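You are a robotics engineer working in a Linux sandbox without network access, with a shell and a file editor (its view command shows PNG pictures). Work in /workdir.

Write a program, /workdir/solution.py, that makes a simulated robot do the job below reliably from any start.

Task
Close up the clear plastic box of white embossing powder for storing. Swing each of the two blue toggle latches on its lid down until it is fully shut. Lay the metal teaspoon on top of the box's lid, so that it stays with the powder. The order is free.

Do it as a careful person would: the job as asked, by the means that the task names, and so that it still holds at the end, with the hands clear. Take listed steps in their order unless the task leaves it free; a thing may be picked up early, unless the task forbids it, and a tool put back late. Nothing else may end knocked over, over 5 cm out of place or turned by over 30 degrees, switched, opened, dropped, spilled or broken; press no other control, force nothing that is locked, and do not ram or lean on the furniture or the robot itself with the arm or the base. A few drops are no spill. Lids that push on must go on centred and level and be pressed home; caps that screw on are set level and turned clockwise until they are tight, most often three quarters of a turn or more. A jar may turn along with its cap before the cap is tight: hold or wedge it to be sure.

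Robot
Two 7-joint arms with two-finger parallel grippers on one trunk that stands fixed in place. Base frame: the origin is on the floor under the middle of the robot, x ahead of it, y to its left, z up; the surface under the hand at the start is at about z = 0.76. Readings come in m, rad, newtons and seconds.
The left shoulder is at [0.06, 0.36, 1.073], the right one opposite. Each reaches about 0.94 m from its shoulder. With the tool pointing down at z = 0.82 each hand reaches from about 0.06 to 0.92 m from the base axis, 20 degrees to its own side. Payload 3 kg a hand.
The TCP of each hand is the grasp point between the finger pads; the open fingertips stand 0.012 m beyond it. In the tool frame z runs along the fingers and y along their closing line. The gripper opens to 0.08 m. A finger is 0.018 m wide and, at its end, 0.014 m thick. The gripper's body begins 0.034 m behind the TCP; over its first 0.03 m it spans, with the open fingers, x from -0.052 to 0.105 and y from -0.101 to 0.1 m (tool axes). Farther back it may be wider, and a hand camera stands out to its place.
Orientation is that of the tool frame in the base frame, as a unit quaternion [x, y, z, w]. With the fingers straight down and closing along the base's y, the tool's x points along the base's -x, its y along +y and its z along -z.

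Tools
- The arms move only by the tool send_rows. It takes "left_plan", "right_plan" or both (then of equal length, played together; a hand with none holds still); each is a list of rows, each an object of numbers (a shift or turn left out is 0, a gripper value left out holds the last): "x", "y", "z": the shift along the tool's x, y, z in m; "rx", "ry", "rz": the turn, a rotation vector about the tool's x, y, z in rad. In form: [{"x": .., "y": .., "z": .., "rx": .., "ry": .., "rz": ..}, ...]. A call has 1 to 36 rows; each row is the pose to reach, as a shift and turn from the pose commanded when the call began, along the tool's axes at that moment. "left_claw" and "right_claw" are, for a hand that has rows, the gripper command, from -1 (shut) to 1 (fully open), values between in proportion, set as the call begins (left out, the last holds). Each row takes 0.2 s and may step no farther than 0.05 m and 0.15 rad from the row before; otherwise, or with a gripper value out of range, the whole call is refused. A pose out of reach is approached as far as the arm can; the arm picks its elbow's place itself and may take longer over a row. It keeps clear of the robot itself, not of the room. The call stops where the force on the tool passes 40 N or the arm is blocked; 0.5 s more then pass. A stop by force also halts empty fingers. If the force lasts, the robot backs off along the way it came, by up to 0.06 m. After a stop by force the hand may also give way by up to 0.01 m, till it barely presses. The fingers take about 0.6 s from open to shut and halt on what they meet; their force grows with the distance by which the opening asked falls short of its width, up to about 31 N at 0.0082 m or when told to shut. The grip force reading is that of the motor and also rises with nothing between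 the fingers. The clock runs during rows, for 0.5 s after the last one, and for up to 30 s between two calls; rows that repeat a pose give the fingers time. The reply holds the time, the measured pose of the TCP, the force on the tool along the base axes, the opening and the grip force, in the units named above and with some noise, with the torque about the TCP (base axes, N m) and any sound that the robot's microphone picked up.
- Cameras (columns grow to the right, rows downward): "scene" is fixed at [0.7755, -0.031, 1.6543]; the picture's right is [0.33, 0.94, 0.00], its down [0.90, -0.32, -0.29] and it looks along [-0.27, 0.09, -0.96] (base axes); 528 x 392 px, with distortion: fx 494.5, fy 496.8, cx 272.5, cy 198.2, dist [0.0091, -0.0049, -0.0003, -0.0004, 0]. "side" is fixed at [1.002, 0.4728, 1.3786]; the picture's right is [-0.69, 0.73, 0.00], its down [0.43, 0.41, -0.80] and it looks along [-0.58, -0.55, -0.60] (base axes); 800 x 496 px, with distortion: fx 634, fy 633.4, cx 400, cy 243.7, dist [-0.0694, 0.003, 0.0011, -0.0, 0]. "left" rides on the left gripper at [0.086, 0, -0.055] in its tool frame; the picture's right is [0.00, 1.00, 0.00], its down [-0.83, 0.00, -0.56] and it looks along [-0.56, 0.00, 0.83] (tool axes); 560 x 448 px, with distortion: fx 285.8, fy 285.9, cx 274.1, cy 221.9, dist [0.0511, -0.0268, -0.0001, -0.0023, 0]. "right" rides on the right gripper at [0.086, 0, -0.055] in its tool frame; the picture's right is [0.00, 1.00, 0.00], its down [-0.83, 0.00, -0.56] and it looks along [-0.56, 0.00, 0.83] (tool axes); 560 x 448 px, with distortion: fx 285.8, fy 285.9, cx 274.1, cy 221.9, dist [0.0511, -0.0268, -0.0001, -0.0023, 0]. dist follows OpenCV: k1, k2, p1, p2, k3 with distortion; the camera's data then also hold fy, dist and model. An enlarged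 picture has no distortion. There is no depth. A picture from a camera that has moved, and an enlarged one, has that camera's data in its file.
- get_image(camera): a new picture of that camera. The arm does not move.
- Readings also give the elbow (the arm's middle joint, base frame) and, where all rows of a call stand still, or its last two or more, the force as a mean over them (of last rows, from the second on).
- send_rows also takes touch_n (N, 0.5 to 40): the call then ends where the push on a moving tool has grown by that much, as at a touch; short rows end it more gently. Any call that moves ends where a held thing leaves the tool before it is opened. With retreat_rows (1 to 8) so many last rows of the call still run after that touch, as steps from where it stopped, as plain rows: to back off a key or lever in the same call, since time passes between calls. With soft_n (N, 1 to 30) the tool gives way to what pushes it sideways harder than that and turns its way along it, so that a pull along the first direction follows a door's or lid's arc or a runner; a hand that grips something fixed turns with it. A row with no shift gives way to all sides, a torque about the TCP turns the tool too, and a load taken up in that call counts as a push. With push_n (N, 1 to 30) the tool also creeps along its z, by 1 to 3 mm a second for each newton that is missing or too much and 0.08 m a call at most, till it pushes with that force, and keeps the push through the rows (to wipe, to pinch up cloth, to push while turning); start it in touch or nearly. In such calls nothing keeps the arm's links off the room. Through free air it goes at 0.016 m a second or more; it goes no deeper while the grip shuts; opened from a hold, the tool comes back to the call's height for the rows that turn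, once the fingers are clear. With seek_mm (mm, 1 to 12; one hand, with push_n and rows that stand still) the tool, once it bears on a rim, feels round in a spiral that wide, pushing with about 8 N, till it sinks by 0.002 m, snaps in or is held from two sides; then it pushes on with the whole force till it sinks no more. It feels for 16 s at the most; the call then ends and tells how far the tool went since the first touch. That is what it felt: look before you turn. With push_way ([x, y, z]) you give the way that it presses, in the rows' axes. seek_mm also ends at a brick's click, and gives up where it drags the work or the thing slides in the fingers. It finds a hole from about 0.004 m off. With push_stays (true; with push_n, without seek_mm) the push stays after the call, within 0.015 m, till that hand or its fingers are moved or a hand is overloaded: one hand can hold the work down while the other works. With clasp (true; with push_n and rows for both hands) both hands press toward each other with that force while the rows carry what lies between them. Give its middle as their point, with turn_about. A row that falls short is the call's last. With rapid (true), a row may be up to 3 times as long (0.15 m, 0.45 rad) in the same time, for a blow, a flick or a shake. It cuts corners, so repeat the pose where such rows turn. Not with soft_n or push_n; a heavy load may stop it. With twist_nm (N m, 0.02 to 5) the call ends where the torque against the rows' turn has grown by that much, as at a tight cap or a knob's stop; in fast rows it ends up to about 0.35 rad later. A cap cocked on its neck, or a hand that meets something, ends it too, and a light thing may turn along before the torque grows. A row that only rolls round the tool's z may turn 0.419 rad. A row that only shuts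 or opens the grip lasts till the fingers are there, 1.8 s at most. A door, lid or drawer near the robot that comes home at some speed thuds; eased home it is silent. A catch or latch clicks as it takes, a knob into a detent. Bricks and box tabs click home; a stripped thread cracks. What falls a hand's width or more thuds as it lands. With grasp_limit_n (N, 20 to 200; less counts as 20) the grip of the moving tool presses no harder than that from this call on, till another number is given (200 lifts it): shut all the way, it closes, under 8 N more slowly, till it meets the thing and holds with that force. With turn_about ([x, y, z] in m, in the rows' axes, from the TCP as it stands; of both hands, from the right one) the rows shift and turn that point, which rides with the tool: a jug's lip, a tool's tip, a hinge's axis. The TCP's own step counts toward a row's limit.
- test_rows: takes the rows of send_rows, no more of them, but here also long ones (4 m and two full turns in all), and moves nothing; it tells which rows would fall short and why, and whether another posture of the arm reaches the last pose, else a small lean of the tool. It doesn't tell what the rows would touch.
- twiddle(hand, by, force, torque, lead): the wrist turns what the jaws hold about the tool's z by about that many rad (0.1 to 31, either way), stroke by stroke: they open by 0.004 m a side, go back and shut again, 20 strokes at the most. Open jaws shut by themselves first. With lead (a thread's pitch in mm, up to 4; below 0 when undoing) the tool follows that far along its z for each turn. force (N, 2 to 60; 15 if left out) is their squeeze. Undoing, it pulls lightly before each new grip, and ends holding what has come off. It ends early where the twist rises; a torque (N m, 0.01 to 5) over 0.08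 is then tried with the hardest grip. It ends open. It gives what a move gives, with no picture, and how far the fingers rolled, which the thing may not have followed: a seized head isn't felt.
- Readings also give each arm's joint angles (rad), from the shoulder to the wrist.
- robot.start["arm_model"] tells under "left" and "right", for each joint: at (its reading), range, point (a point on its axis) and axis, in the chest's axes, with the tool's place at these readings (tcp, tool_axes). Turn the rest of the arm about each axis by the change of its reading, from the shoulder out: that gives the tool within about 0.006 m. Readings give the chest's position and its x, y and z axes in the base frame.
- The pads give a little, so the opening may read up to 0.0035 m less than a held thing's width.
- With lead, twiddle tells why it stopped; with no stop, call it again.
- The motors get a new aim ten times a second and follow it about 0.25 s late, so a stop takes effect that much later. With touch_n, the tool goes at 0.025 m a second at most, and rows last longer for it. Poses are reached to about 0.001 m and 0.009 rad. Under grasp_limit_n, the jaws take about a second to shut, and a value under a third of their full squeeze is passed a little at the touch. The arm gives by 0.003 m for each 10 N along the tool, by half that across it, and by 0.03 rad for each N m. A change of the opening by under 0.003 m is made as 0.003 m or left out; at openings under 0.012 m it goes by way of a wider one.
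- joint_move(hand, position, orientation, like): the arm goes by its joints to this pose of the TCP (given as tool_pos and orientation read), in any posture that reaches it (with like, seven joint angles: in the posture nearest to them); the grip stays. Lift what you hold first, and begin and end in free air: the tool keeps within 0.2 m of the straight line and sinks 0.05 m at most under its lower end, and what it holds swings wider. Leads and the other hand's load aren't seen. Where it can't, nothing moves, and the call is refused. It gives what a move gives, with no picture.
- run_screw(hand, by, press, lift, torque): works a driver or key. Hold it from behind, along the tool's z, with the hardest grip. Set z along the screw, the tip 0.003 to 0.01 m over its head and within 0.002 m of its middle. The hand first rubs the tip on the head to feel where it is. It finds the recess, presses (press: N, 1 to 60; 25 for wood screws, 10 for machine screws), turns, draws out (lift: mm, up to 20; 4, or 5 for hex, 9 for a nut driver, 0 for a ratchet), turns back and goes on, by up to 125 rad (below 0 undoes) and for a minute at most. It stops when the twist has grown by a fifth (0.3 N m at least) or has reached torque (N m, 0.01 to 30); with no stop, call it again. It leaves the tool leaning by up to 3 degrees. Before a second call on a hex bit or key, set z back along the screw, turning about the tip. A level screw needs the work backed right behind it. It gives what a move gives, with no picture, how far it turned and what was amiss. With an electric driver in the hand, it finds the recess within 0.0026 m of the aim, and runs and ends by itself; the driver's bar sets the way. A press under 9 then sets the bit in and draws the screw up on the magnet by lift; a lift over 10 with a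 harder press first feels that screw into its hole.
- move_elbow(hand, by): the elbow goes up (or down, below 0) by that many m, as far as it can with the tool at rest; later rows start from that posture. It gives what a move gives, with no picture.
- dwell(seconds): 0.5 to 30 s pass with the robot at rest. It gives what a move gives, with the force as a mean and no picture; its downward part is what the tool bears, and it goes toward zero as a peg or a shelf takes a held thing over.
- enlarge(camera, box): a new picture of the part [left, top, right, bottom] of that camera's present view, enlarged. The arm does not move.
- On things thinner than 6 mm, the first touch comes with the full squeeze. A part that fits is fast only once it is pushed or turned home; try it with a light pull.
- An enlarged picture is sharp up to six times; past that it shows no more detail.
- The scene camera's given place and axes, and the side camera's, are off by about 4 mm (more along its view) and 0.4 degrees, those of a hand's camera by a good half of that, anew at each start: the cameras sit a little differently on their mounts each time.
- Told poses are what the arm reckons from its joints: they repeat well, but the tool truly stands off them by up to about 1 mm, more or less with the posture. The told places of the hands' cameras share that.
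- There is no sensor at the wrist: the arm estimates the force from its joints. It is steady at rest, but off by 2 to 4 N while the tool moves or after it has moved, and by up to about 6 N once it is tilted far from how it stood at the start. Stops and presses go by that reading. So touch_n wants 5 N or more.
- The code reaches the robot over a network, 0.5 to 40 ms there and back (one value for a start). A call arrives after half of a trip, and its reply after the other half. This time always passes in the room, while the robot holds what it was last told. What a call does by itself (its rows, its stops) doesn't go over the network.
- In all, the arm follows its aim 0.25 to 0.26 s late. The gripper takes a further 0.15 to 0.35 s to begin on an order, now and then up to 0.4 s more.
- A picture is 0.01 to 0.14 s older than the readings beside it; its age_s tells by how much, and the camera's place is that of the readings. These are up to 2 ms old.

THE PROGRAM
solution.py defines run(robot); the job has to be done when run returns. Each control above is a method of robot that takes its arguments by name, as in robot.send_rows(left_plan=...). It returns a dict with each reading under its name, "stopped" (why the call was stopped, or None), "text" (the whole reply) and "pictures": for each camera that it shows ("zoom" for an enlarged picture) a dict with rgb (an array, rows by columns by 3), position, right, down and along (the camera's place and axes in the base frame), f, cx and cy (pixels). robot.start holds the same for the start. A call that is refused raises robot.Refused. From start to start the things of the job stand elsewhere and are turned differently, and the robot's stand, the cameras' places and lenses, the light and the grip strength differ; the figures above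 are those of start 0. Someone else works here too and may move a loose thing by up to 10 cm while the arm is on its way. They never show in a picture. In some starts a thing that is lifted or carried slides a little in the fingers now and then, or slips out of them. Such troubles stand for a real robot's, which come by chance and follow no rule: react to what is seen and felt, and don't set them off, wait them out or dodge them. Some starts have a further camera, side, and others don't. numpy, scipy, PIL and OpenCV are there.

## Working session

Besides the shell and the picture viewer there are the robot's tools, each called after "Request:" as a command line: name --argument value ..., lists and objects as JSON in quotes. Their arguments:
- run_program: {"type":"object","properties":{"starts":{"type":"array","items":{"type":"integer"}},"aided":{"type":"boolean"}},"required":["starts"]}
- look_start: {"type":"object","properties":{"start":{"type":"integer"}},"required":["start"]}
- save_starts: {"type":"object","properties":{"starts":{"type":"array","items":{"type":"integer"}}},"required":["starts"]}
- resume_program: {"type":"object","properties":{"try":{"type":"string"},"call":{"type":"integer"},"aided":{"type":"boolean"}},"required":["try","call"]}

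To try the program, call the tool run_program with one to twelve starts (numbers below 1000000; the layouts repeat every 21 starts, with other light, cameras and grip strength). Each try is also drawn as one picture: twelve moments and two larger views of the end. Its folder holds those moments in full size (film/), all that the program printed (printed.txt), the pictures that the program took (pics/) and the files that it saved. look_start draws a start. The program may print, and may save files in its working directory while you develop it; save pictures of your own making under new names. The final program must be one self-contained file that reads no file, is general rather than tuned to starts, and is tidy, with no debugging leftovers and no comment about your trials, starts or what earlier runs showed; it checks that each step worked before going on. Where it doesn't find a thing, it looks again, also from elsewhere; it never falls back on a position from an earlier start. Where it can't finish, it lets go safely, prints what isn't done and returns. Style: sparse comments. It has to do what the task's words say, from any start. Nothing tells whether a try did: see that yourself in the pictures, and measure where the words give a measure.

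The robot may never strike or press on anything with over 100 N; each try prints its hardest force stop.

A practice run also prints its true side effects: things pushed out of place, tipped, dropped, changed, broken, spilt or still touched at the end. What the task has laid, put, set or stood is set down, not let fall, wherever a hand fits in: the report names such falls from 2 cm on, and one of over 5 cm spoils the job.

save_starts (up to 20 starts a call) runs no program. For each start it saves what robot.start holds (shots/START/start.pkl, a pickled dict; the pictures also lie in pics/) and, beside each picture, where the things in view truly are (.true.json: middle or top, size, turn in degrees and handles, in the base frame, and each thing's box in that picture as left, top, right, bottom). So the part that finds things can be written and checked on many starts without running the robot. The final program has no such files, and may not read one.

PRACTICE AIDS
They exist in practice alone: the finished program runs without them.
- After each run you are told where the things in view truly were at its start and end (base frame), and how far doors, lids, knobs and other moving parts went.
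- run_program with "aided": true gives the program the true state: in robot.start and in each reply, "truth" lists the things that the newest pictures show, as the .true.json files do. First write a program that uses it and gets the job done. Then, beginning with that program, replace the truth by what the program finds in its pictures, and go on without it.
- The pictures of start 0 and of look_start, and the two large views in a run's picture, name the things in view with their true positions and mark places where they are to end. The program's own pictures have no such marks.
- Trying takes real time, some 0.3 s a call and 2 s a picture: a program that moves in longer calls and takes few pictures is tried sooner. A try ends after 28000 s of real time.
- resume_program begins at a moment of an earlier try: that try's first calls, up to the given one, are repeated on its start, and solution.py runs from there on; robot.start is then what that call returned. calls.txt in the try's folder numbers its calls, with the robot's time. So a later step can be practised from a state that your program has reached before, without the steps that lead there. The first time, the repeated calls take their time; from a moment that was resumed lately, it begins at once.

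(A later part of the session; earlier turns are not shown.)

```bash
cd /workdir/runs; for s in 103 105 106; do echo == $s; grep -n -B3 -A1 "passed its" 011_start$s/log.txt | cut -c1-200; done; cat 011_start103/calls.txt | tail -30 | tr '\n' ';'; ls 011_start103/film
```

```text
== 103
38-look right
39-  fit_spoon (0.2529 0.1191 0.7600 87.7 s0.83) 0.0s
40-move t=31.2 {'step': 0.005, 'touch': 8, 'claw': None} r [0.2527 0.1185 0.7819] err [-0.1  0.8 -0.1] w0.0400 F[1.3 0.9 2.2]  
41:move t=33.0 {'step': 0.002, 'touch': 6} r [0.2523 0.1178 0.7725] err [-0.5  0.1  8.5] w0.0400 F[1.5 1.8 1.2] stopped in row 7 (right hand): the force on the tool passed its limit at 40 N (the readi
42-move t=34.3 {} r [0.2523 0.1176 0.8901] err [ 0.  -0.2  0.1] w0.0400 F[ 0.   2.2 -1.2]  
--
52-look left
53-  fit_spoon (0.2517 0.1226 0.7600 86.0 s0.89) 0.0s
54-move t=48.2 {'step': 0.005, 'touch': 8, 'claw': None} l [0.2514 0.117  0.7817] err [ 0.1 -0.3 -0.3] w0.0395 F[-0.5  0.2  0.5]  
55:move t=50.0 {'step': 0.002, 'touch': 6} l [0.2506 0.1178 0.7723] err [-0.7  0.5  8.3] w0.0395 F[-0.8  1.2  5.4] stopped in row 7 (left hand): the force on the tool passed its limit at 40 N (the rea
56-move t=52.7 {} l [0.252  0.1176 0.8901] err [ 1.4 -0.2  0.1] w0.0395 F[-1.7  2.1 -0.4]  
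== 105
51-look left
52-  fit_spoon (0.3417 -0.1250 0.7600 161.7 s0.86) 0.0s
53-move t=45.4 {'step': 0.005, 'touch': 8, 'claw': None} l [ 0.3421 -0.1265  0.7826] err [ 0.1 -0.6  0.6] w0.0396 F[-0.3  0.3  0.7]  
54:move t=47.5 {'step': 0.002, 'touch': 6} l [ 0.342  -0.1259  0.7726] err [-0.   0.   8.6] w0.0396 F[ 0.1 -0.5  0.4] stopped in row 8 (left hand): the force on the tool passed its limit at 40 N (the 
55-move t=48.8 {} l [ 0.3418 -0.1259  0.8899] err [-0.2  0.  -0.1] w0.0396 F[-0.2 -1.7 -0.5]  
== 106
38-look right
39-  fit_spoon (0.3151 0.0217 0.7600 66.0 s0.85) 0.0s
40-move t=31.6 {'step': 0.005, 'touch': 8, 'claw': None} r [0.3146 0.0209 0.7826] err [0.3 0.5 0.6] w0.0398 F[ 0.5 -1.1  2.3]  
41:move t=33.6 {'step': 0.002, 'touch': 6} r [0.3143 0.0201 0.7727] err [ 0.  -0.3  8.7] w0.0398 F[ 1.7 -1.6  0.6] stopped in row 7 (right hand): the force on the tool passed its limit at 40 N (the re
42-move t=34.9 {} r [0.3142 0.0201 0.8896] err [-0.1  0.  -0.4] w0.0398 F[ 0.9 -0.2  1.9]  
23 31.2 s send_rows;24 33.0 s send_rows;25 34.3 s send_rows;26 38.5 s send_rows;27 38.5 s get_image;28 40.5 s test_rows;29 40.6 s test_rows;30 43.9 s send_rows;31 43.9 s get_image;32 46.0 s send_rows;33 46.0 s get_image;34 48.2 s send_rows;35 50.0 s send_rows;36 52.7 s send_rows;37 56.6 s send_rows;38 56.6 s get_image;39 58.6 s get_image;40 64.7 s send_rows;41 64.7 s get_image;42 66.6 s get_image;43 70.6 s send_rows;44 70.7 s get_image;45 72.4 s get_image;46 76.9 s send_rows;47 76.9 s get_image;48 78.7 s get_image;49 83.4 s send_rows;50 83.4 s get_image;51 85.2 s get_image;52 90.5 s send_rows;00_0s.png
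01_11s.png
02_17s.png
03_27s.png
04_38s.png
05_38s.png
06_50s.png
07_57s.png
08_65s.png
09_77s.png
10_83s.png
11_91s.png
```

View /workdir/runs/011_start103/film.png

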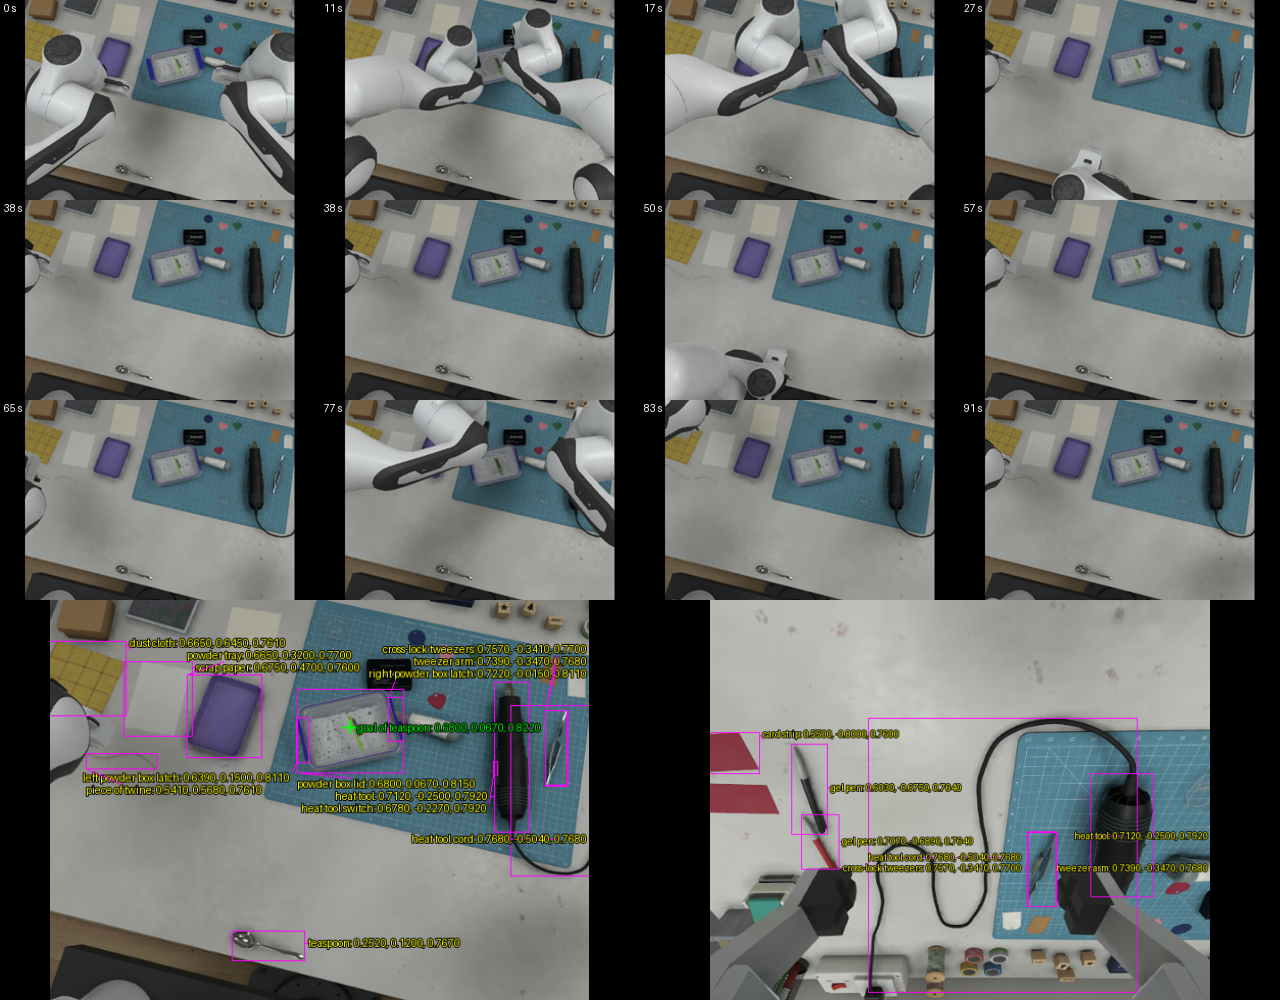

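```bash
cd /workdir; cat dev/build.sh; cat dev/devtail.py; wc -l dev/main.py; cat dev/main.py
```

```text
#!/bin/sh
cd /workdir/dev
if [ "$1" = final ]; then cp main.py ../solution.py; else cat main.py devtail.py $1 > ../solution.py; fi


# ---- development logging ----
import functools as _ft, time as _t
_log = open("log.txt", "w", buffering=1)
np.set_printoptions(precision=4, suppress=True, linewidth=200)
def _fmt(r):
    if isinstance(r, Place): return "(%.4f %.4f %.4f %.1f s%.2f)" % (*r.middle, np.degrees(r.yaw), r.score)
    if isinstance(r, list): return " ".join(map(_fmt, r))
    return str(r)
_depth = [0]
def _wrap(name):
    f = globals()[name]
    @_ft.wraps(f)
    def g(*a, **k):
        _depth[0] += 1; t = _t.process_time()
        try: r = f(*a, **k)
        finally: _depth[0] -= 1
        if _depth[0] == 0: print(" ", name, _fmt(r), "%.1fs" % (_t.process_time() - t), file=_log)
        return r
    globals()[name] = g
for _n in ("find_boxes", "find_spoons", "fit_spoon", "latch_is_shut", "mount_error"): _wrap(_n)
_move, _look, _reaches = Rig.move, Rig.look, Rig.reaches
def _m(self, goals, *a, **k):
    try: return _move(self, goals, *a, **k)
    finally:
        r = self.reading
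        print("move t=%.1f" % r["clock"], k, *["%s %s err %s w%.4f F%s" % (h[0], self.pose(h)[0], np.round((self.pose(h)[0] - goals[h][0]) * 1000, 1), r[h + "_grip_width"], np.round(r[h + "_ft_force"], 1)) for h in goals], (r.get("stopped") or "")[:90], r.get("heard") or "", file=_log)
def _l(self, c):
    print("look", c, file=_log); return _look(self, c)
def _r(self, *g):
    r = _reaches(self, *g); print("reaches", list(g[0]), r, file=_log); return r
Rig.move, Rig.look, Rig.reaches = _m, _l, _r
654 dev/main.py
"""Shuts both latches of the embossing powder box, then lays the teaspoon on its lid."""
from typing import NamedTuple

import cv2
import numpy as np
from scipy.optimize import minimize
from scipy.spatial.transform import Rotation

UP = np.array([0.0, 0.0, 1.0])
TABLE_Z = 0.76
TABLE_MIDDLE, TABLE_HALF = np.array([0.56, 0.0, TABLE_Z]), (0.42, 0.7)

SIDE = {"left": 1, "right": -1}
SHOULDER = np.array([0.06, 0.36, 0.0])
FINGERTIP, HALF_FINGER = 0.012, 0.009
TRAVEL_Z = 0.89
PARKED = {hand: (np.array([0.5, side * 0.48, 1.0]), 0.0) for hand, side in SIDE.items()}
SURVEY = [{hand: (np.array([x, side * y, 1.0]), -side * np.pi / 2) for hand, side in SIDE.items()}
          for x, y in ((0.42, 0.45), (0.42, 0.15), (0.68, 0.15), (0.68, 0.45))]
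# Outline (y, z; mm) of an open finger on its camera-side face: the black pad and the grey bone behind it.
FINGER_PAD = [(40.1, 7), (49.4, 7), (49.4, -6.2), (48.4, -6.2), (39.6, -14.9), (36.6, -12.5), (36.6, -1)]
FINGER_BONE = [(49.4, 7), (53.1, 7), (53.1, -7), (57.1, -13), (45.1, -20), (39.6, -14.9), (48.4, -6.2), (49.4, -6.2)]

# The box, about the middle of its lid's top.
LID_HEIGHT, LID_HALF = 0.059, np.array([0.092, 0.07])
GASKET_HALF, GASKET_CORNER, GASKET_DEPTH = np.array([0.087, 0.063]), 0.016, 0.0035
HINGE_REACH, HINGE_DEPTH, LATCH_HALF_WIDTH = 0.0905, 0.001, 0.043
# Flange, plate and hook of a shut latch about its hinge: (outward, sideways, up) ranges in mm.
LATCH_PARTS = [((0.5, 5.3), (-43, 43), (-1.8, -0.3)), ((4.3, 5.5), (-43, 43), (-16.8, -0.3)),
               ((-0.8, 4.5), (-28, 28), (-17, -14.8))]

# The spoon, about the spot under its middle, with the bowl ahead.
SPOON_HALF, SPOON_RISE, BOWL_START, GRASP_SPOT = 0.07, 0.009, 0.022, -0.004
HANDLE_WIDTHS = (0.0035, 0.009)


class Setback(Exception):
    """A step didn't work. hint is where to look next for the thing, if that is known."""

    def __init__(self, why, hint=None):
        super().__init__(why)
        self.hint = hint


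# Geometry

def level(angle):
    return np.array([np.cos(angle), np.sin(angle), 0.0])


def wrap(angle, period=2 * np.pi):
    return (angle + period / 2) % period - period / 2


def grid(origin, half, step):
    """Level points about origin, by rows of y and columns of x."""
    x, y = (np.arange(-round(h / step), round(h / step) + 1) * step for h in half)
    return origin + x[None, :, None] * level(0) + y[:, None, None] * level(np.pi / 2)


class Place(NamedTuple):
    """Where a thing lies: its middle, the direction of its length, and how well it matched."""
    middle: np.ndarray
    yaw: float
    score: float = 0.0

    def axes(self):
        return np.array([level(self.yaw), level(self.yaw + np.pi / 2), UP])

    def points(self, local):
        return self.middle + np.asarray(local) @ self.axes()

    def covers(self, points, half):
        return bool((np.abs((points - self.middle) @ self.axes().T)[..., :2] < half).all())

    def near(self, other, distance):
        """Whether the two lie within distance of each other, and are turned about as little."""
        return (np.linalg.norm((self.middle - other.middle)[:2]) < distance
                and abs(wrap(self.yaw - other.yaw, np.pi)) < 10 * distance)


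# Vision

class View:
    """A white-balanced picture and its camera."""

    def __init__(self, picture):
        rgb = np.asarray(picture["rgb"], np.float32)[..., :3]
        high, low = rgb.max(-1), rgb.min(-1)
        grey = rgb[(high - low < 0.3 * high) & (high > 60) & (high < 250)]
        self.rgb = rgb / np.median(grey / grey.mean(1, keepdims=True), 0) if len(grey) > 500 else rgb
        self.position = np.array(picture["position"], float)
        self.axes = np.column_stack([picture[k] for k in ("right", "down", "along")]).astype(float)
        self.focal = np.array([picture["f"], picture.get("fy", picture["f"])], float)
        self.centre = np.array([picture["cx"], picture["cy"]], float)
        self.dist = np.zeros(5) if picture.get("dist") is None else np.array(picture["dist"], float)
        self.clear = np.ones(rgb.shape[:2], np.uint8)

    def project(self, points):
        """Pixels of points; those behind the camera or far outside its view land off the picture."""
        local = (np.asarray(points, float) - self.position) @ self.axes
        depth = np.maximum(local[..., 2], 1e-4)
        x, y = local[..., 0] / depth, local[..., 1] / depth
        k1, k2, p1, p2, k3 = self.dist
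        r2 = x * x + y * y
        gain = 1 + r2 * (k1 + r2 * (k2 + r2 * k3))
        bent = np.stack([x * gain + 2 * p1 * x * y + p2 * (r2 + 2 * x * x),
                         y * gain + 2 * p2 * x * y + p1 * (r2 + 2 * y * y)], -1)
        return np.where((r2 < 2.5)[..., None], bent * self.focal + self.centre, -1e3)

    def silhouette(self, *solids):
        """The pixels covered by convex solids, each given by its corners."""
        drawn = np.zeros(self.clear.shape, np.uint8)
        for corners in solids:
            cv2.fillConvexPoly(drawn, cv2.convexHull(np.int32(np.round(self.project(corners) * 16))), 1, shift=4)
        return drawn > 0

    def hide_fingers(self, tcp, frame, opening):
        outline = ((-0.005, 0.013), (0.016, 0.013), (-0.005, -0.016), (0.005, -0.034), (0.032, -0.027))
        fingers = np.array([[(x, side * (opening / 2 + y), z) for x in (-0.01, 0.01) for y, z in outline]
                            for side in (-1, 1)])
        self.clear[self.silhouette(*(tcp + fingers @ frame.T))] = 0

    def sample(self, image, points):
        """The image's values at a grid of points, and which of them are in sight."""
        pixels = self.project(points).astype(np.float32)
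        return (cv2.remap(image, pixels, None, cv2.INTER_LINEAR, borderMode=cv2.BORDER_REPLICATE),
                cv2.remap(self.clear, pixels, None, cv2.INTER_NEAREST) > 0)

    def top_view(self, image, points, step):
        """Like sample, smoothed so that a coarse grid misses no thin line."""
        nearest = max(self.position[2] - points[0, 0, 2], 0.05)
        return self.sample(cv2.GaussianBlur(image, (0, 0), max(0.4 * step * self.focal[0] / nearest, 0.3)), points)

    def violet(self):
        red, green, blue = np.moveaxis(self.rgb, -1, 0)
        return np.clip((blue - green - 0.6 * np.abs(green - red)) / (blue + 15), 0, 1)


def correlation(a, b):
    a, b = a - a.mean(), b - b.mean()
    return float(a @ b / (np.linalg.norm(a) * np.linalg.norm(b) + 1e-9))


def climb(score, start, steps):
    """The local maximum of score near start, as (argument, value)."""
    start, steps = np.asarray(start, float), np.asarray(steps)
    simplex = np.vstack([np.zeros(len(start)), np.eye(len(start))])
    found = minimize(lambda q: -score(start + q * steps), simplex[0], method="Nelder-Mead",
                     options={"initial_simplex": simplex, "xatol": 0.03, "fatol": 1e-3, "maxfev": 400})
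    return start + found.x * steps, -found.fun


def best_matches(layer, plane, pattern, radius, period, count):
    """The places where pattern(along, across), turned any way, best matches a top view of the plane."""
    spots = grid(np.zeros(3), (radius, radius), plane[0, 1, 0] - plane[0, 0, 0])
    padded = np.pad(np.float32(layer), len(spots) // 2)
    best, best_yaw = np.full(layer.shape, -1.0), np.zeros(layer.shape)
    for yaw in np.arange(0, period, np.radians(4)):
        shape, window = pattern(spots @ level(yaw), spots @ level(yaw + np.pi / 2))
        window = window / window.sum()
        shape = shape - (shape * window).sum()
        kernel = shape * window / np.sqrt((shape ** 2 * window).sum())
        product, mean, square = (cv2.matchTemplate(image, np.float32(weights), cv2.TM_CCORR) for image, weights in
                                 ((padded, kernel), (padded, window), (padded ** 2, window)))
        score = product / np.sqrt(np.maximum(square - mean ** 2, 0) + 0.01)
        best_yaw[score > best] = yaw
        best = np.maximum(best, score)
    places = []
    for _ in range(count):
        at = np.unravel_index(best.argmax(), best.shape)
        places.append(Place(plane[at], best_yaw[at], best[at]))
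        best[np.linalg.norm(plane - plane[at], axis=-1) < 0.04] = -1
    return places


def ranked(places, least):
    return sorted((place for place in places if place.score >= least), key=lambda place: -place.score)


def mount_error(view, tcp, frame):
    """How far a hand's camera sits off its told place (in its own axes), from where it shows the open fingers."""
    spots = [(y, z) for y in np.arange(36, 60, 0.7) for z in np.arange(-20, 9, 0.7)]
    depth = np.array([[cv2.pointPolygonTest(np.float32(outline), spot, True) for spot in spots]
                      for outline in (FINGER_PAD, FINGER_BONE)])
    on_finger = depth.max(0) > 0
    pattern = np.tile(np.clip(depth[1] - depth[0], -1, 1)[on_finger], 2)
    points = np.array([[(9, side * y, z) for y, z in np.array(spots)[on_finger]] for side in (-1, 1)])
    points = tcp + points / 1000 @ frame.T
    shade = np.log(view.rgb.mean(-1) + 20)

    def match(shift):
        return correlation(view.sample(shade, points - view.axes @ shift)[0].ravel(), pattern)

    sideways, ahead = np.arange(-0.006, 0.0061, 0.002), np.arange(-0.012, 0.0121, 0.004)
    first = max(((a, b, c) for a in sideways for b in sideways for c in ahead), key=match)
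    shift, score = climb(match, first, 0.001)
    return shift if score > 0.8 else np.zeros(3)


def gasket_distance(along, across):
    beyond = np.abs(np.stack([along, across], -1)) - (GASKET_HALF - GASKET_CORNER)
    return np.linalg.norm(np.maximum(beyond, 0), axis=-1) + np.minimum(beyond.max(-1), 0) - GASKET_CORNER


def lid_pattern(along, across):
    distance = gasket_distance(along, across)
    latch = (np.abs(across) < LATCH_HALF_WIDTH) & (distance > 0) & (np.abs(along) > GASKET_HALF[0])
    shape = np.maximum(np.exp(-0.5 * (distance / 0.003) ** 2), latch)
    return shape, (distance > -0.03) & (distance < np.where(latch, 0.006, 0.012))


def fit_box(view, guess):
    """The lid's top near a guess, scored by how well the violet gasket under it fits."""
    spots = grid(-GASKET_DEPTH * UP, GASKET_HALF + 0.012, 0.0013).reshape(-1, 3)
    distance = gasket_distance(spots[:, 0], spots[:, 1])
    band = (np.abs(distance) < 0.006) & (np.abs(spots[:, 1]) > LATCH_HALF_WIDTH + 0.004)
    spots, ridge = spots[band][None], np.exp(-0.5 * (distance[band] / 0.002) ** 2)
    violet = np.minimum(view.violet(), 0.35)

    def match(pose):
        values, seen = view.sample(violet, Place(pose[:3], pose[3]).points(spots))
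        return correlation(values[seen], ridge[seen[0]]) if seen.mean() > 0.6 else 0.0

    pose, score = climb(match, [*guess.middle, guess.yaw], [0.002, 0.002, 0.002, 0.02])
    return Place(pose[:3], wrap(pose[3], np.pi), score)


def find_boxes(view, around=None):
    """What looks like the box, best first, anywhere on the table or around a place."""
    step = 0.003
    middle, half = (TABLE_MIDDLE, TABLE_HALF) if around is None else (around.middle, (0.2, 0.2))
    plane = grid(np.array([*middle[:2], TABLE_Z + LID_HEIGHT]), half, step)
    violet, seen = view.top_view(view.violet(), plane - GASKET_DEPTH * UP, step)
    guesses = best_matches(np.minimum(violet / 0.2, 1) * seen, plane, lid_pattern, 0.12, np.pi, 2)
    return ranked((fit_box(view, guess) for guess in guesses), 0.5 if around is None else 0.65)


def latch_is_shut(view, box, outward):
    """Whether the blue patch at the box's outward end looks more like a shut latch than one at any other angle."""
    hinge = box.middle + HINGE_REACH * outward - HINGE_DEPTH * UP
    axes = np.array([outward, np.cross(UP, outward), UP])
    sweep, *parts = (np.array([(r, s, z) for r in rs for s in ss for z in zs]) / 1000 @ axes
                     for rs, ss, zs in [((-6, 20), (-50, 50), (-20, 10))] + LATCH_PARTS)
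    blue = (view.violet() > 0.38) & view.silhouette(hinge + sweep)

    def overlap(angle):
        swing = Rotation.from_rotvec(-np.radians(angle) * axes[1])
        drawn = (view.silhouette(*(hinge + shift * outward + swing.apply(part) for part in parts))
                 for shift in np.linspace(-0.001, 0.001, 5))
        return max(np.count_nonzero(shape & blue) / max(np.count_nonzero(shape | blue), 1) for shape in drawn)

    return overlap(0) > max(0.7, *(overlap(angle) for angle in range(10, 101, 10)))


def spoon_distance(along, across):
    bowl = (np.hypot((along - 0.0455) / 0.0235, across / 0.0145) - 1) * 0.016
    half_width = np.interp(along, [-0.06, 0.015], [0.004, 0.002])
    return np.minimum(bowl, np.hypot(np.maximum(np.abs(along + 0.021) - 0.046, 0), across) - half_width)


def spoon_pattern(along, across):
    distance = spoon_distance(along, across)
    return np.clip(0.8 - distance / 0.003, 0, 1), (distance < 0.014) * np.where(along < BOWL_START, 1.0, 0.5)


def steel(view, plane):
    """A top view by millimetres, how steel-like (grey, glinting, unlike the ground) each spot is, and what is seen."""
    top, seen = view.top_view(view.rgb, plane, 0.001)
    ground = cv2.medianBlur(np.uint8(np.clip(top, 0, 255)), 45)
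    apart = np.abs(np.log((np.minimum(top, 255) + 25) / (ground + np.float32(25)))).max(-1)
    shade = np.log(top.mean(-1) + 25)
    glint = cv2.GaussianBlur(np.abs(shade - cv2.GaussianBlur(shade, (0, 0), 1.2)), (0, 0), 0.8)
    grey = np.clip(2.2 - 10 * np.ptp(top, axis=-1) / (top.max(-1) + 15), 0, 1)
< truncated lines 313-366 >
...heading."""
    return np.column_stack([-level(heading), level(heading + np.pi / 2), -UP])


def from_shoulder(hand, position):
    return (position - SHOULDER * SIDE[hand] ** np.array([0, 1, 0]))[:2]


def easy_heading(hand, position, heading, period=2 * np.pi):
    """The heading, give or take whole periods, that lies nearest to the middle of the wrist's range."""
    x, y = from_shoulder(hand, position)
    middle = np.arctan2(y, x) - SIDE[hand] * np.pi / 4
    return middle + wrap(heading - middle, period)


class Rig:
    """The robot with its hands pointing down. Goals are {hand: (position, heading)}."""

    def __init__(self, robot):
        self.robot, self.reading = robot, robot.start
        pictures = robot.start["pictures"]
        self.fixed_cameras = [camera for camera in pictures if camera not in SIDE]
        self.mount = {hand: mount_error(View(pictures[hand]), *self.pose(hand)) for hand in SIDE}

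    def pose(self, hand):
        return (np.array(self.reading[hand + "_tool_pos"], float),
                Rotation.from_quat(self.reading[hand + "_orientation"]).as_matrix())

    def stand(self, hand):
        position, frame = self.pose(hand)
        return position, easy_heading(hand, position, np.arctan2(-frame[1, 0], -frame[0, 0]))

    def holds_handle(self, hand):
        return HANDLE_WIDTHS[0] < self.reading[hand + "_grip_width"] < HANDLE_WIDTHS[1]

    def look(self, camera):
        view = View(self.robot.get_image(camera=camera)["pictures"][camera])
        if camera in SIDE:
            view.position += view.axes @ self.mount[camera]
            view.hide_fingers(*self.pose(camera), self.reading[camera + "_grip_width"])
        return view

    def line(self, hand, goal, shares):
        """Poses at these shares of the straight way to a goal."""
        (start, begin), end = self.stand(hand), easy_heading(hand, *goal)
        tilt = Rotation.from_matrix(down_frame(begin).T @ self.pose(hand)[1]).as_rotvec()
        return [(start + (goal[0] - start) * share,
                 down_frame(begin + (end - begin) * share) @ Rotation.from_rotvec(tilt * (1 - share)).as_matrix())
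                for share in shares]

    def rows(self, hand, poses):
        start, frame = self.pose(hand)
        steps = [[*frame.T @ (position - start), *Rotation.from_matrix(frame.T @ axes).as_rotvec()]
                 for position, axes in poses]
        return [dict(zip(("x", "y", "z", "rx", "ry", "rz"), map(float, step))) for step in steps]

    def reaches(self, *goals):
        """Whether the hands could go to the first goals, and on to the others."""
        plans = {hand + "_plan": self.rows(hand, self.line(hand, goals[0][hand], np.linspace(0.1, 1, 10))
                                           + [self.line(hand, later[hand], [1])[0] for later in goals[1:]])
                 for hand in goals[0]}
        return "short" not in self.robot.test_rows(**plans)["text"]

    def move(self, goals, step=0.04, claw=None, touch=None):
        """Goes straight to the goals and tells whether a touch of that force ended the way."""
        count = 1
        for hand, goal in goals.items():
            (start, begin), tilt = self.stand(hand), np.arccos(np.clip(-self.pose(hand)[1][2, 2], -1, 1))
            count = max(count, np.linalg.norm(goal[0] - start) / step,
                        (abs(easy_heading(hand, *goal) - begin) + tilt) / 0.13)
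        shares = np.linspace(0, 1, int(np.ceil(count)) + 1)[1:]
        ways = {hand: self.line(hand, goal, shares) for hand, goal in goals.items()}
        options = {} if touch is None else {"touch_n": touch}
        if claw is not None:
            options.update({hand + "_claw": claw for hand in goals})
        for first in range(0, len(shares), 24):
            plans = {hand + "_plan": self.rows(hand, way[first:first + 24]) for hand, way in ways.items()}
            self.reading = self.robot.send_rows(**plans, **options)
            stopped = self.reading["stopped"]
            if stopped and touch and "as was asked" in stopped:
                return True
            if stopped:
                raise Setback(stopped)
        if any(np.linalg.norm(self.pose(hand)[0] - goal[0]) > 0.012 for hand, goal in goals.items()):
            raise Setback("a hand fell short of its goal")
        return False

    def shift(self, hand, by, **options):
        position, heading = self.stand(hand)
        return self.move({hand: (position + by, heading)}, **options)

    def rise(self, height=TRAVEL_Z, step=0.03):
        stands = {hand: self.stand(hand) for hand in SIDE}
        goals = {hand: (np.array([*position[:2], height]), heading)
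                 for hand, (position, heading) in stands.items() if position[2] < height - 0.005}
        if goals:
            self.move(goals, step)

    def park(self, hands=SIDE):
        self.rise()
        goals = {hand: PARKED[hand] for hand in hands if np.linalg.norm(self.pose(hand)[0] - PARKED[hand][0]) > 0.02}
        if goals:
            self.move(goals, claw=1)

    def views(self):
        """Pictures of the table: from the fixed cameras with the arms aside, then from hands that pass over it."""
        self.park()
        yield from map(self.look, self.fixed_cameras)
        for goals in SURVEY:
            self.move(goals, claw=1)
            yield from map(self.look, SIDE)


# The job

def persist(rig, name, find, attempt, guess=None):
    """Calls attempt(place, failures there) till it works, following its hints and searching anew without one."""
    failed, why = [], f"the {name} was not found"

    def failures(place):
        return sum(place.near(other, 0.03) for other in failed)

    for _ in range(10):
        if guess is None or failures(guess) > 3:
            guess = next((place for view in rig.views() for place in find(view) if failures(place) < 2), None)
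            if guess is None:
                break
        try:
            return attempt(guess, failures(guess))
        except Setback as setback:
            failed.append(guess)
            why, guess = str(setback), setback.hint
            print(f"Trying again: {why}.")
            rig.rise()
    raise Setback(why)


def confirm(name, sightings, expected, slack):
    """The best sighting of a thing, if that is where it was expected."""
    if not sightings:
        raise Setback(f"the {name} is not in sight")
    if not sightings[0].near(expected, slack):
        raise Setback(f"the {name} is not where it was", sightings[0])
    return sightings[0]


def latch_way(box, hand):
    """The way from the box's middle to the latch on that hand's side."""
    return level(box.yaw % np.pi) * SIDE[hand]


def latch_goals(box, hands, gap, height):
    """The fingers' flanks gap outside the hinges and their tips height above them, the cameras looking inward."""
    goals = {}
    for hand in hands:
        outward = latch_way(box, hand)
        position = box.middle + (HINGE_REACH + gap + HALF_FINGER) * outward + (height - HINGE_DEPTH + FINGERTIP) * UP
        goals[hand] = position, np.arctan2(-outward[1], -outward[0])
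    return goals


def see_box(rig, hands, expected, slack):
    """The box as the hands see it together (their errors largely cancel), and each one's view and sighting."""
    views = {hand: rig.look(hand) for hand in hands}
    found = {hand: find_boxes(view, expected) for hand, view in views.items()}
    confirm("box", ranked(sum(found.values(), []), 0), expected, slack + 0.004)
    own = {hand: boxes[0] for hand, boxes in found.items() if boxes}
    turn = np.mean([wrap(box.yaw - expected.yaw, np.pi) for box in own.values()])
    box = Place(np.mean([box.middle for box in own.values()], 0), expected.yaw + turn)
    return confirm("box", [box], expected, slack), {hand: (views[hand], own[hand]) for hand in own}


def press_latches(rig, box, hands, gap):
    """Wipes a finger down past each latch, presses it in toward the box and looks whether it is shut."""
    rig.park([hand for hand in SIDE if hand not in hands])
    rig.move(latch_goals(box, hands, 0, 0.12), claw=1)
    box, _ = see_box(rig, hands, box, 0.03)
    try:
        rig.move(latch_goals(box, hands, gap, 0.04))
        see_box(rig, hands, box, 0.005)
        rig.move(latch_goals(box, hands, gap, 0.018), claw=-0.3)
        if not rig.move(latch_goals(box, hands, gap, -0.019), step=0.004, touch=8):
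            rig.move(latch_goals(box, hands, 0.002, -0.019), step=0.001, touch=6)
            rig.move(latch_goals(box, hands, gap + 0.004, -0.019), step=0.005)
        rig.rise()
        rig.move(latch_goals(box, hands, 0, 0.12), claw=1)
        box, sights = see_box(rig, hands, box, 0.03)
    except Setback as setback:
        raise Setback(str(setback), setback.hint or box) from None
    for hand in hands:
        if hand not in sights or not latch_is_shut(*sights[hand], latch_way(box, hand)):
            raise Setback(f"the {hand} latch is not seen to be shut", box)
    return box


def shut_latches(rig):
    def attempt(box, failures):
        together = rig.reaches(latch_goals(box, SIDE, 0, 0.12), latch_goals(box, SIDE, 0.01, -0.019))
        for hands in [list(SIDE)] if together else [[hand] for hand in SIDE]:
            box = press_latches(rig, box, hands, 0.0105 + 0.001 * failures)
        return box

    pictures = rig.robot.start["pictures"]
    seen = ranked((box for camera in pictures for box in find_boxes(View(pictures[camera]))), 0)
    return persist(rig, "box", find_boxes, attempt, seen[0] if seen else None)


def grip_goal(hand, place, heading, height):
    """The fingertips height above a place, closing across it, turned as near to heading as that allows."""
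    return {hand: (place.middle + (height + FINGERTIP) * UP, heading + wrap(place.yaw - heading, np.pi))}


def grasp_spot(spoon):
    return spoon._replace(middle=spoon.points([GRASP_SPOT, 0, 0]))


def choose_grip(rig, spoon, failures):
    """A hand and heading that reach the spoon; after failures, the next best."""
    hands = sorted(SIDE, key=lambda hand: abs(np.linalg.norm(from_shoulder(hand, spoon.middle)) - 0.5))
    choices = [(hand, easy_heading(hand, spoon.middle, spoon.yaw, np.pi) + flip) for hand in hands for flip in (0, np.pi)]
    for hand, heading in choices[failures:] + choices[:failures]:
        rig.park([other for other in SIDE if other != hand])
        if rig.reaches(*(grip_goal(hand, spoon, heading, height) for height in (0.12, 0))):
            return hand, heading
    raise Setback("the spoon is out of reach")


def touch_down(rig, hand, place, heading, claw=None):
    """Lowers the hand till it touches, and tells whether that was at the place's height."""
    touched = (rig.move(grip_goal(hand, place, heading, 0.01), step=0.005, touch=8, claw=claw)
               or rig.move(grip_goal(hand, place, heading, -0.008), step=0.002, touch=6))
    return touched and rig.pose(hand)[0][2] - FINGERTIP - place.middle[2] < 0.007


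def pick_up(rig, hand, heading, spoon, box):
    """Closes the fingers on the spoon's handle, with a fresh look at each height on the way down."""
    rig.move(grip_goal(hand, spoon, heading, 0.12), claw=1)
    spoon = confirm("spoon", find_spoons(rig.look(hand), box, spoon), spoon, 0.03)

    def check_spoon():
        seen = fit_spoon(rig.look(hand), spoon)
        if seen.score < 0.5 or not seen.near(spoon, 0.012):
            raise Setback("the spoon is not where it was", spoon)

    rig.move(grip_goal(hand, grasp_spot(spoon), heading, 0.045), claw=0)
    check_spoon()
    if not touch_down(rig, hand, grasp_spot(spoon), heading):
        raise Setback("the fingers did not get down beside the spoon", spoon)
    rig.shift(hand, 0.0012 * UP)
    check_spoon()
    rig.shift(hand, np.zeros(3), claw=-1)
    if not rig.holds_handle(hand):
        rig.shift(hand, np.zeros(3), claw=0)
        raise Setback("the fingers did not close on the handle", spoon)
    return grasp_spot(spoon)


def let_go(rig, hand):
    rig.shift(hand, np.zeros(3), claw=-0.3)
    rig.shift(hand, 0.03 * UP, step=0.01)


def set_on_lid(rig, hand, box):
    """Carries the held spoon to the middle of the lid and lowers it till it bears there."""
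    heading = easy_heading(hand, box.middle, box.yaw, np.pi)
    for _ in range(5):
        rig.rise(box.middle[2] + 0.03 + FINGERTIP, step=0.015)
        rig.move(grip_goal(hand, box, heading, 0.03), step=0.025)
        found = find_boxes(rig.look(hand), box)
        if not found:
            rig.shift(hand, 0.08 * UP, step=0.02)
            found = find_boxes(rig.look(hand), box)
        if not found:
            break
        steady, box = found[0].near(box, 0.008), found[0]._replace(middle=np.array([*found[0].middle[:2], box.middle[2]]))
        if steady and touch_down(rig, hand, box, heading):
            found = find_boxes(rig.look(hand), box)
            if found and found[0].near(box, 0.015) and rig.holds_handle(hand):
                return box
    raise Setback("the spoon could not be set on the lid")


def lay_spoon(rig, box):
    def attempt(spoon, failures):
        nonlocal box
        hand, heading = choose_grip(rig, spoon, failures)
        home = pick_up(rig, hand, heading, spoon, box)
        try:
            box = set_on_lid(rig, hand, box)
        except Setback as setback:
            if rig.holds_handle(hand) and "left the tool" not in str(setback):
                rig.rise()
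                rig.move(grip_goal(hand, home, heading, 0.09), step=0.025)
                touch_down(rig, hand, home, heading)
                let_go(rig, hand)
                box = persist(rig, "box", find_boxes, lambda place, _: place)
                raise Setback(str(setback), home) from None
            position, heading = rig.stand(hand)
            below = box.middle[2] if box.covers(position, LID_HALF) else TABLE_Z
            raise Setback("the spoon slipped out", Place(np.array([*position[:2], below]), heading)) from None
        let_go(rig, hand)
        rig.move(grip_goal(hand, box, rig.stand(hand)[1], 0.12), claw=1)
        view = rig.look(hand)
        box = (find_boxes(view, box) or [box])[0]
        spoon = confirm("spoon", find_spoons(view, box, box), box, 0.05)
        if not box.covers(spoon.points([[-SPOON_HALF, 0, 0], [SPOON_HALF, 0, 0]]), LID_HALF):
            raise Setback("the spoon juts out over the lid", spoon)

    persist(rig, "spoon", lambda view: find_spoons(view, box), attempt)


def run(robot):
    rig = Rig(robot)
    undone = ["shutting the latches", "laying the spoon on the lid"]
    try:
        box = shut_latches(rig)
        undone.pop(0)
        lay_spoon(rig, box)
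        undone.pop(0)
    except (Setback, robot.Refused) as trouble:
        print(f"Not done: {' and '.join(undone)} ({trouble}).")
    try:
        rig.park()
    except (Setback, robot.Refused) as trouble:
        print(f"The hands are not parked ({trouble}).")
    if not undone:
        print("Done: both latches are shut and the spoon lies on the lid.")
```

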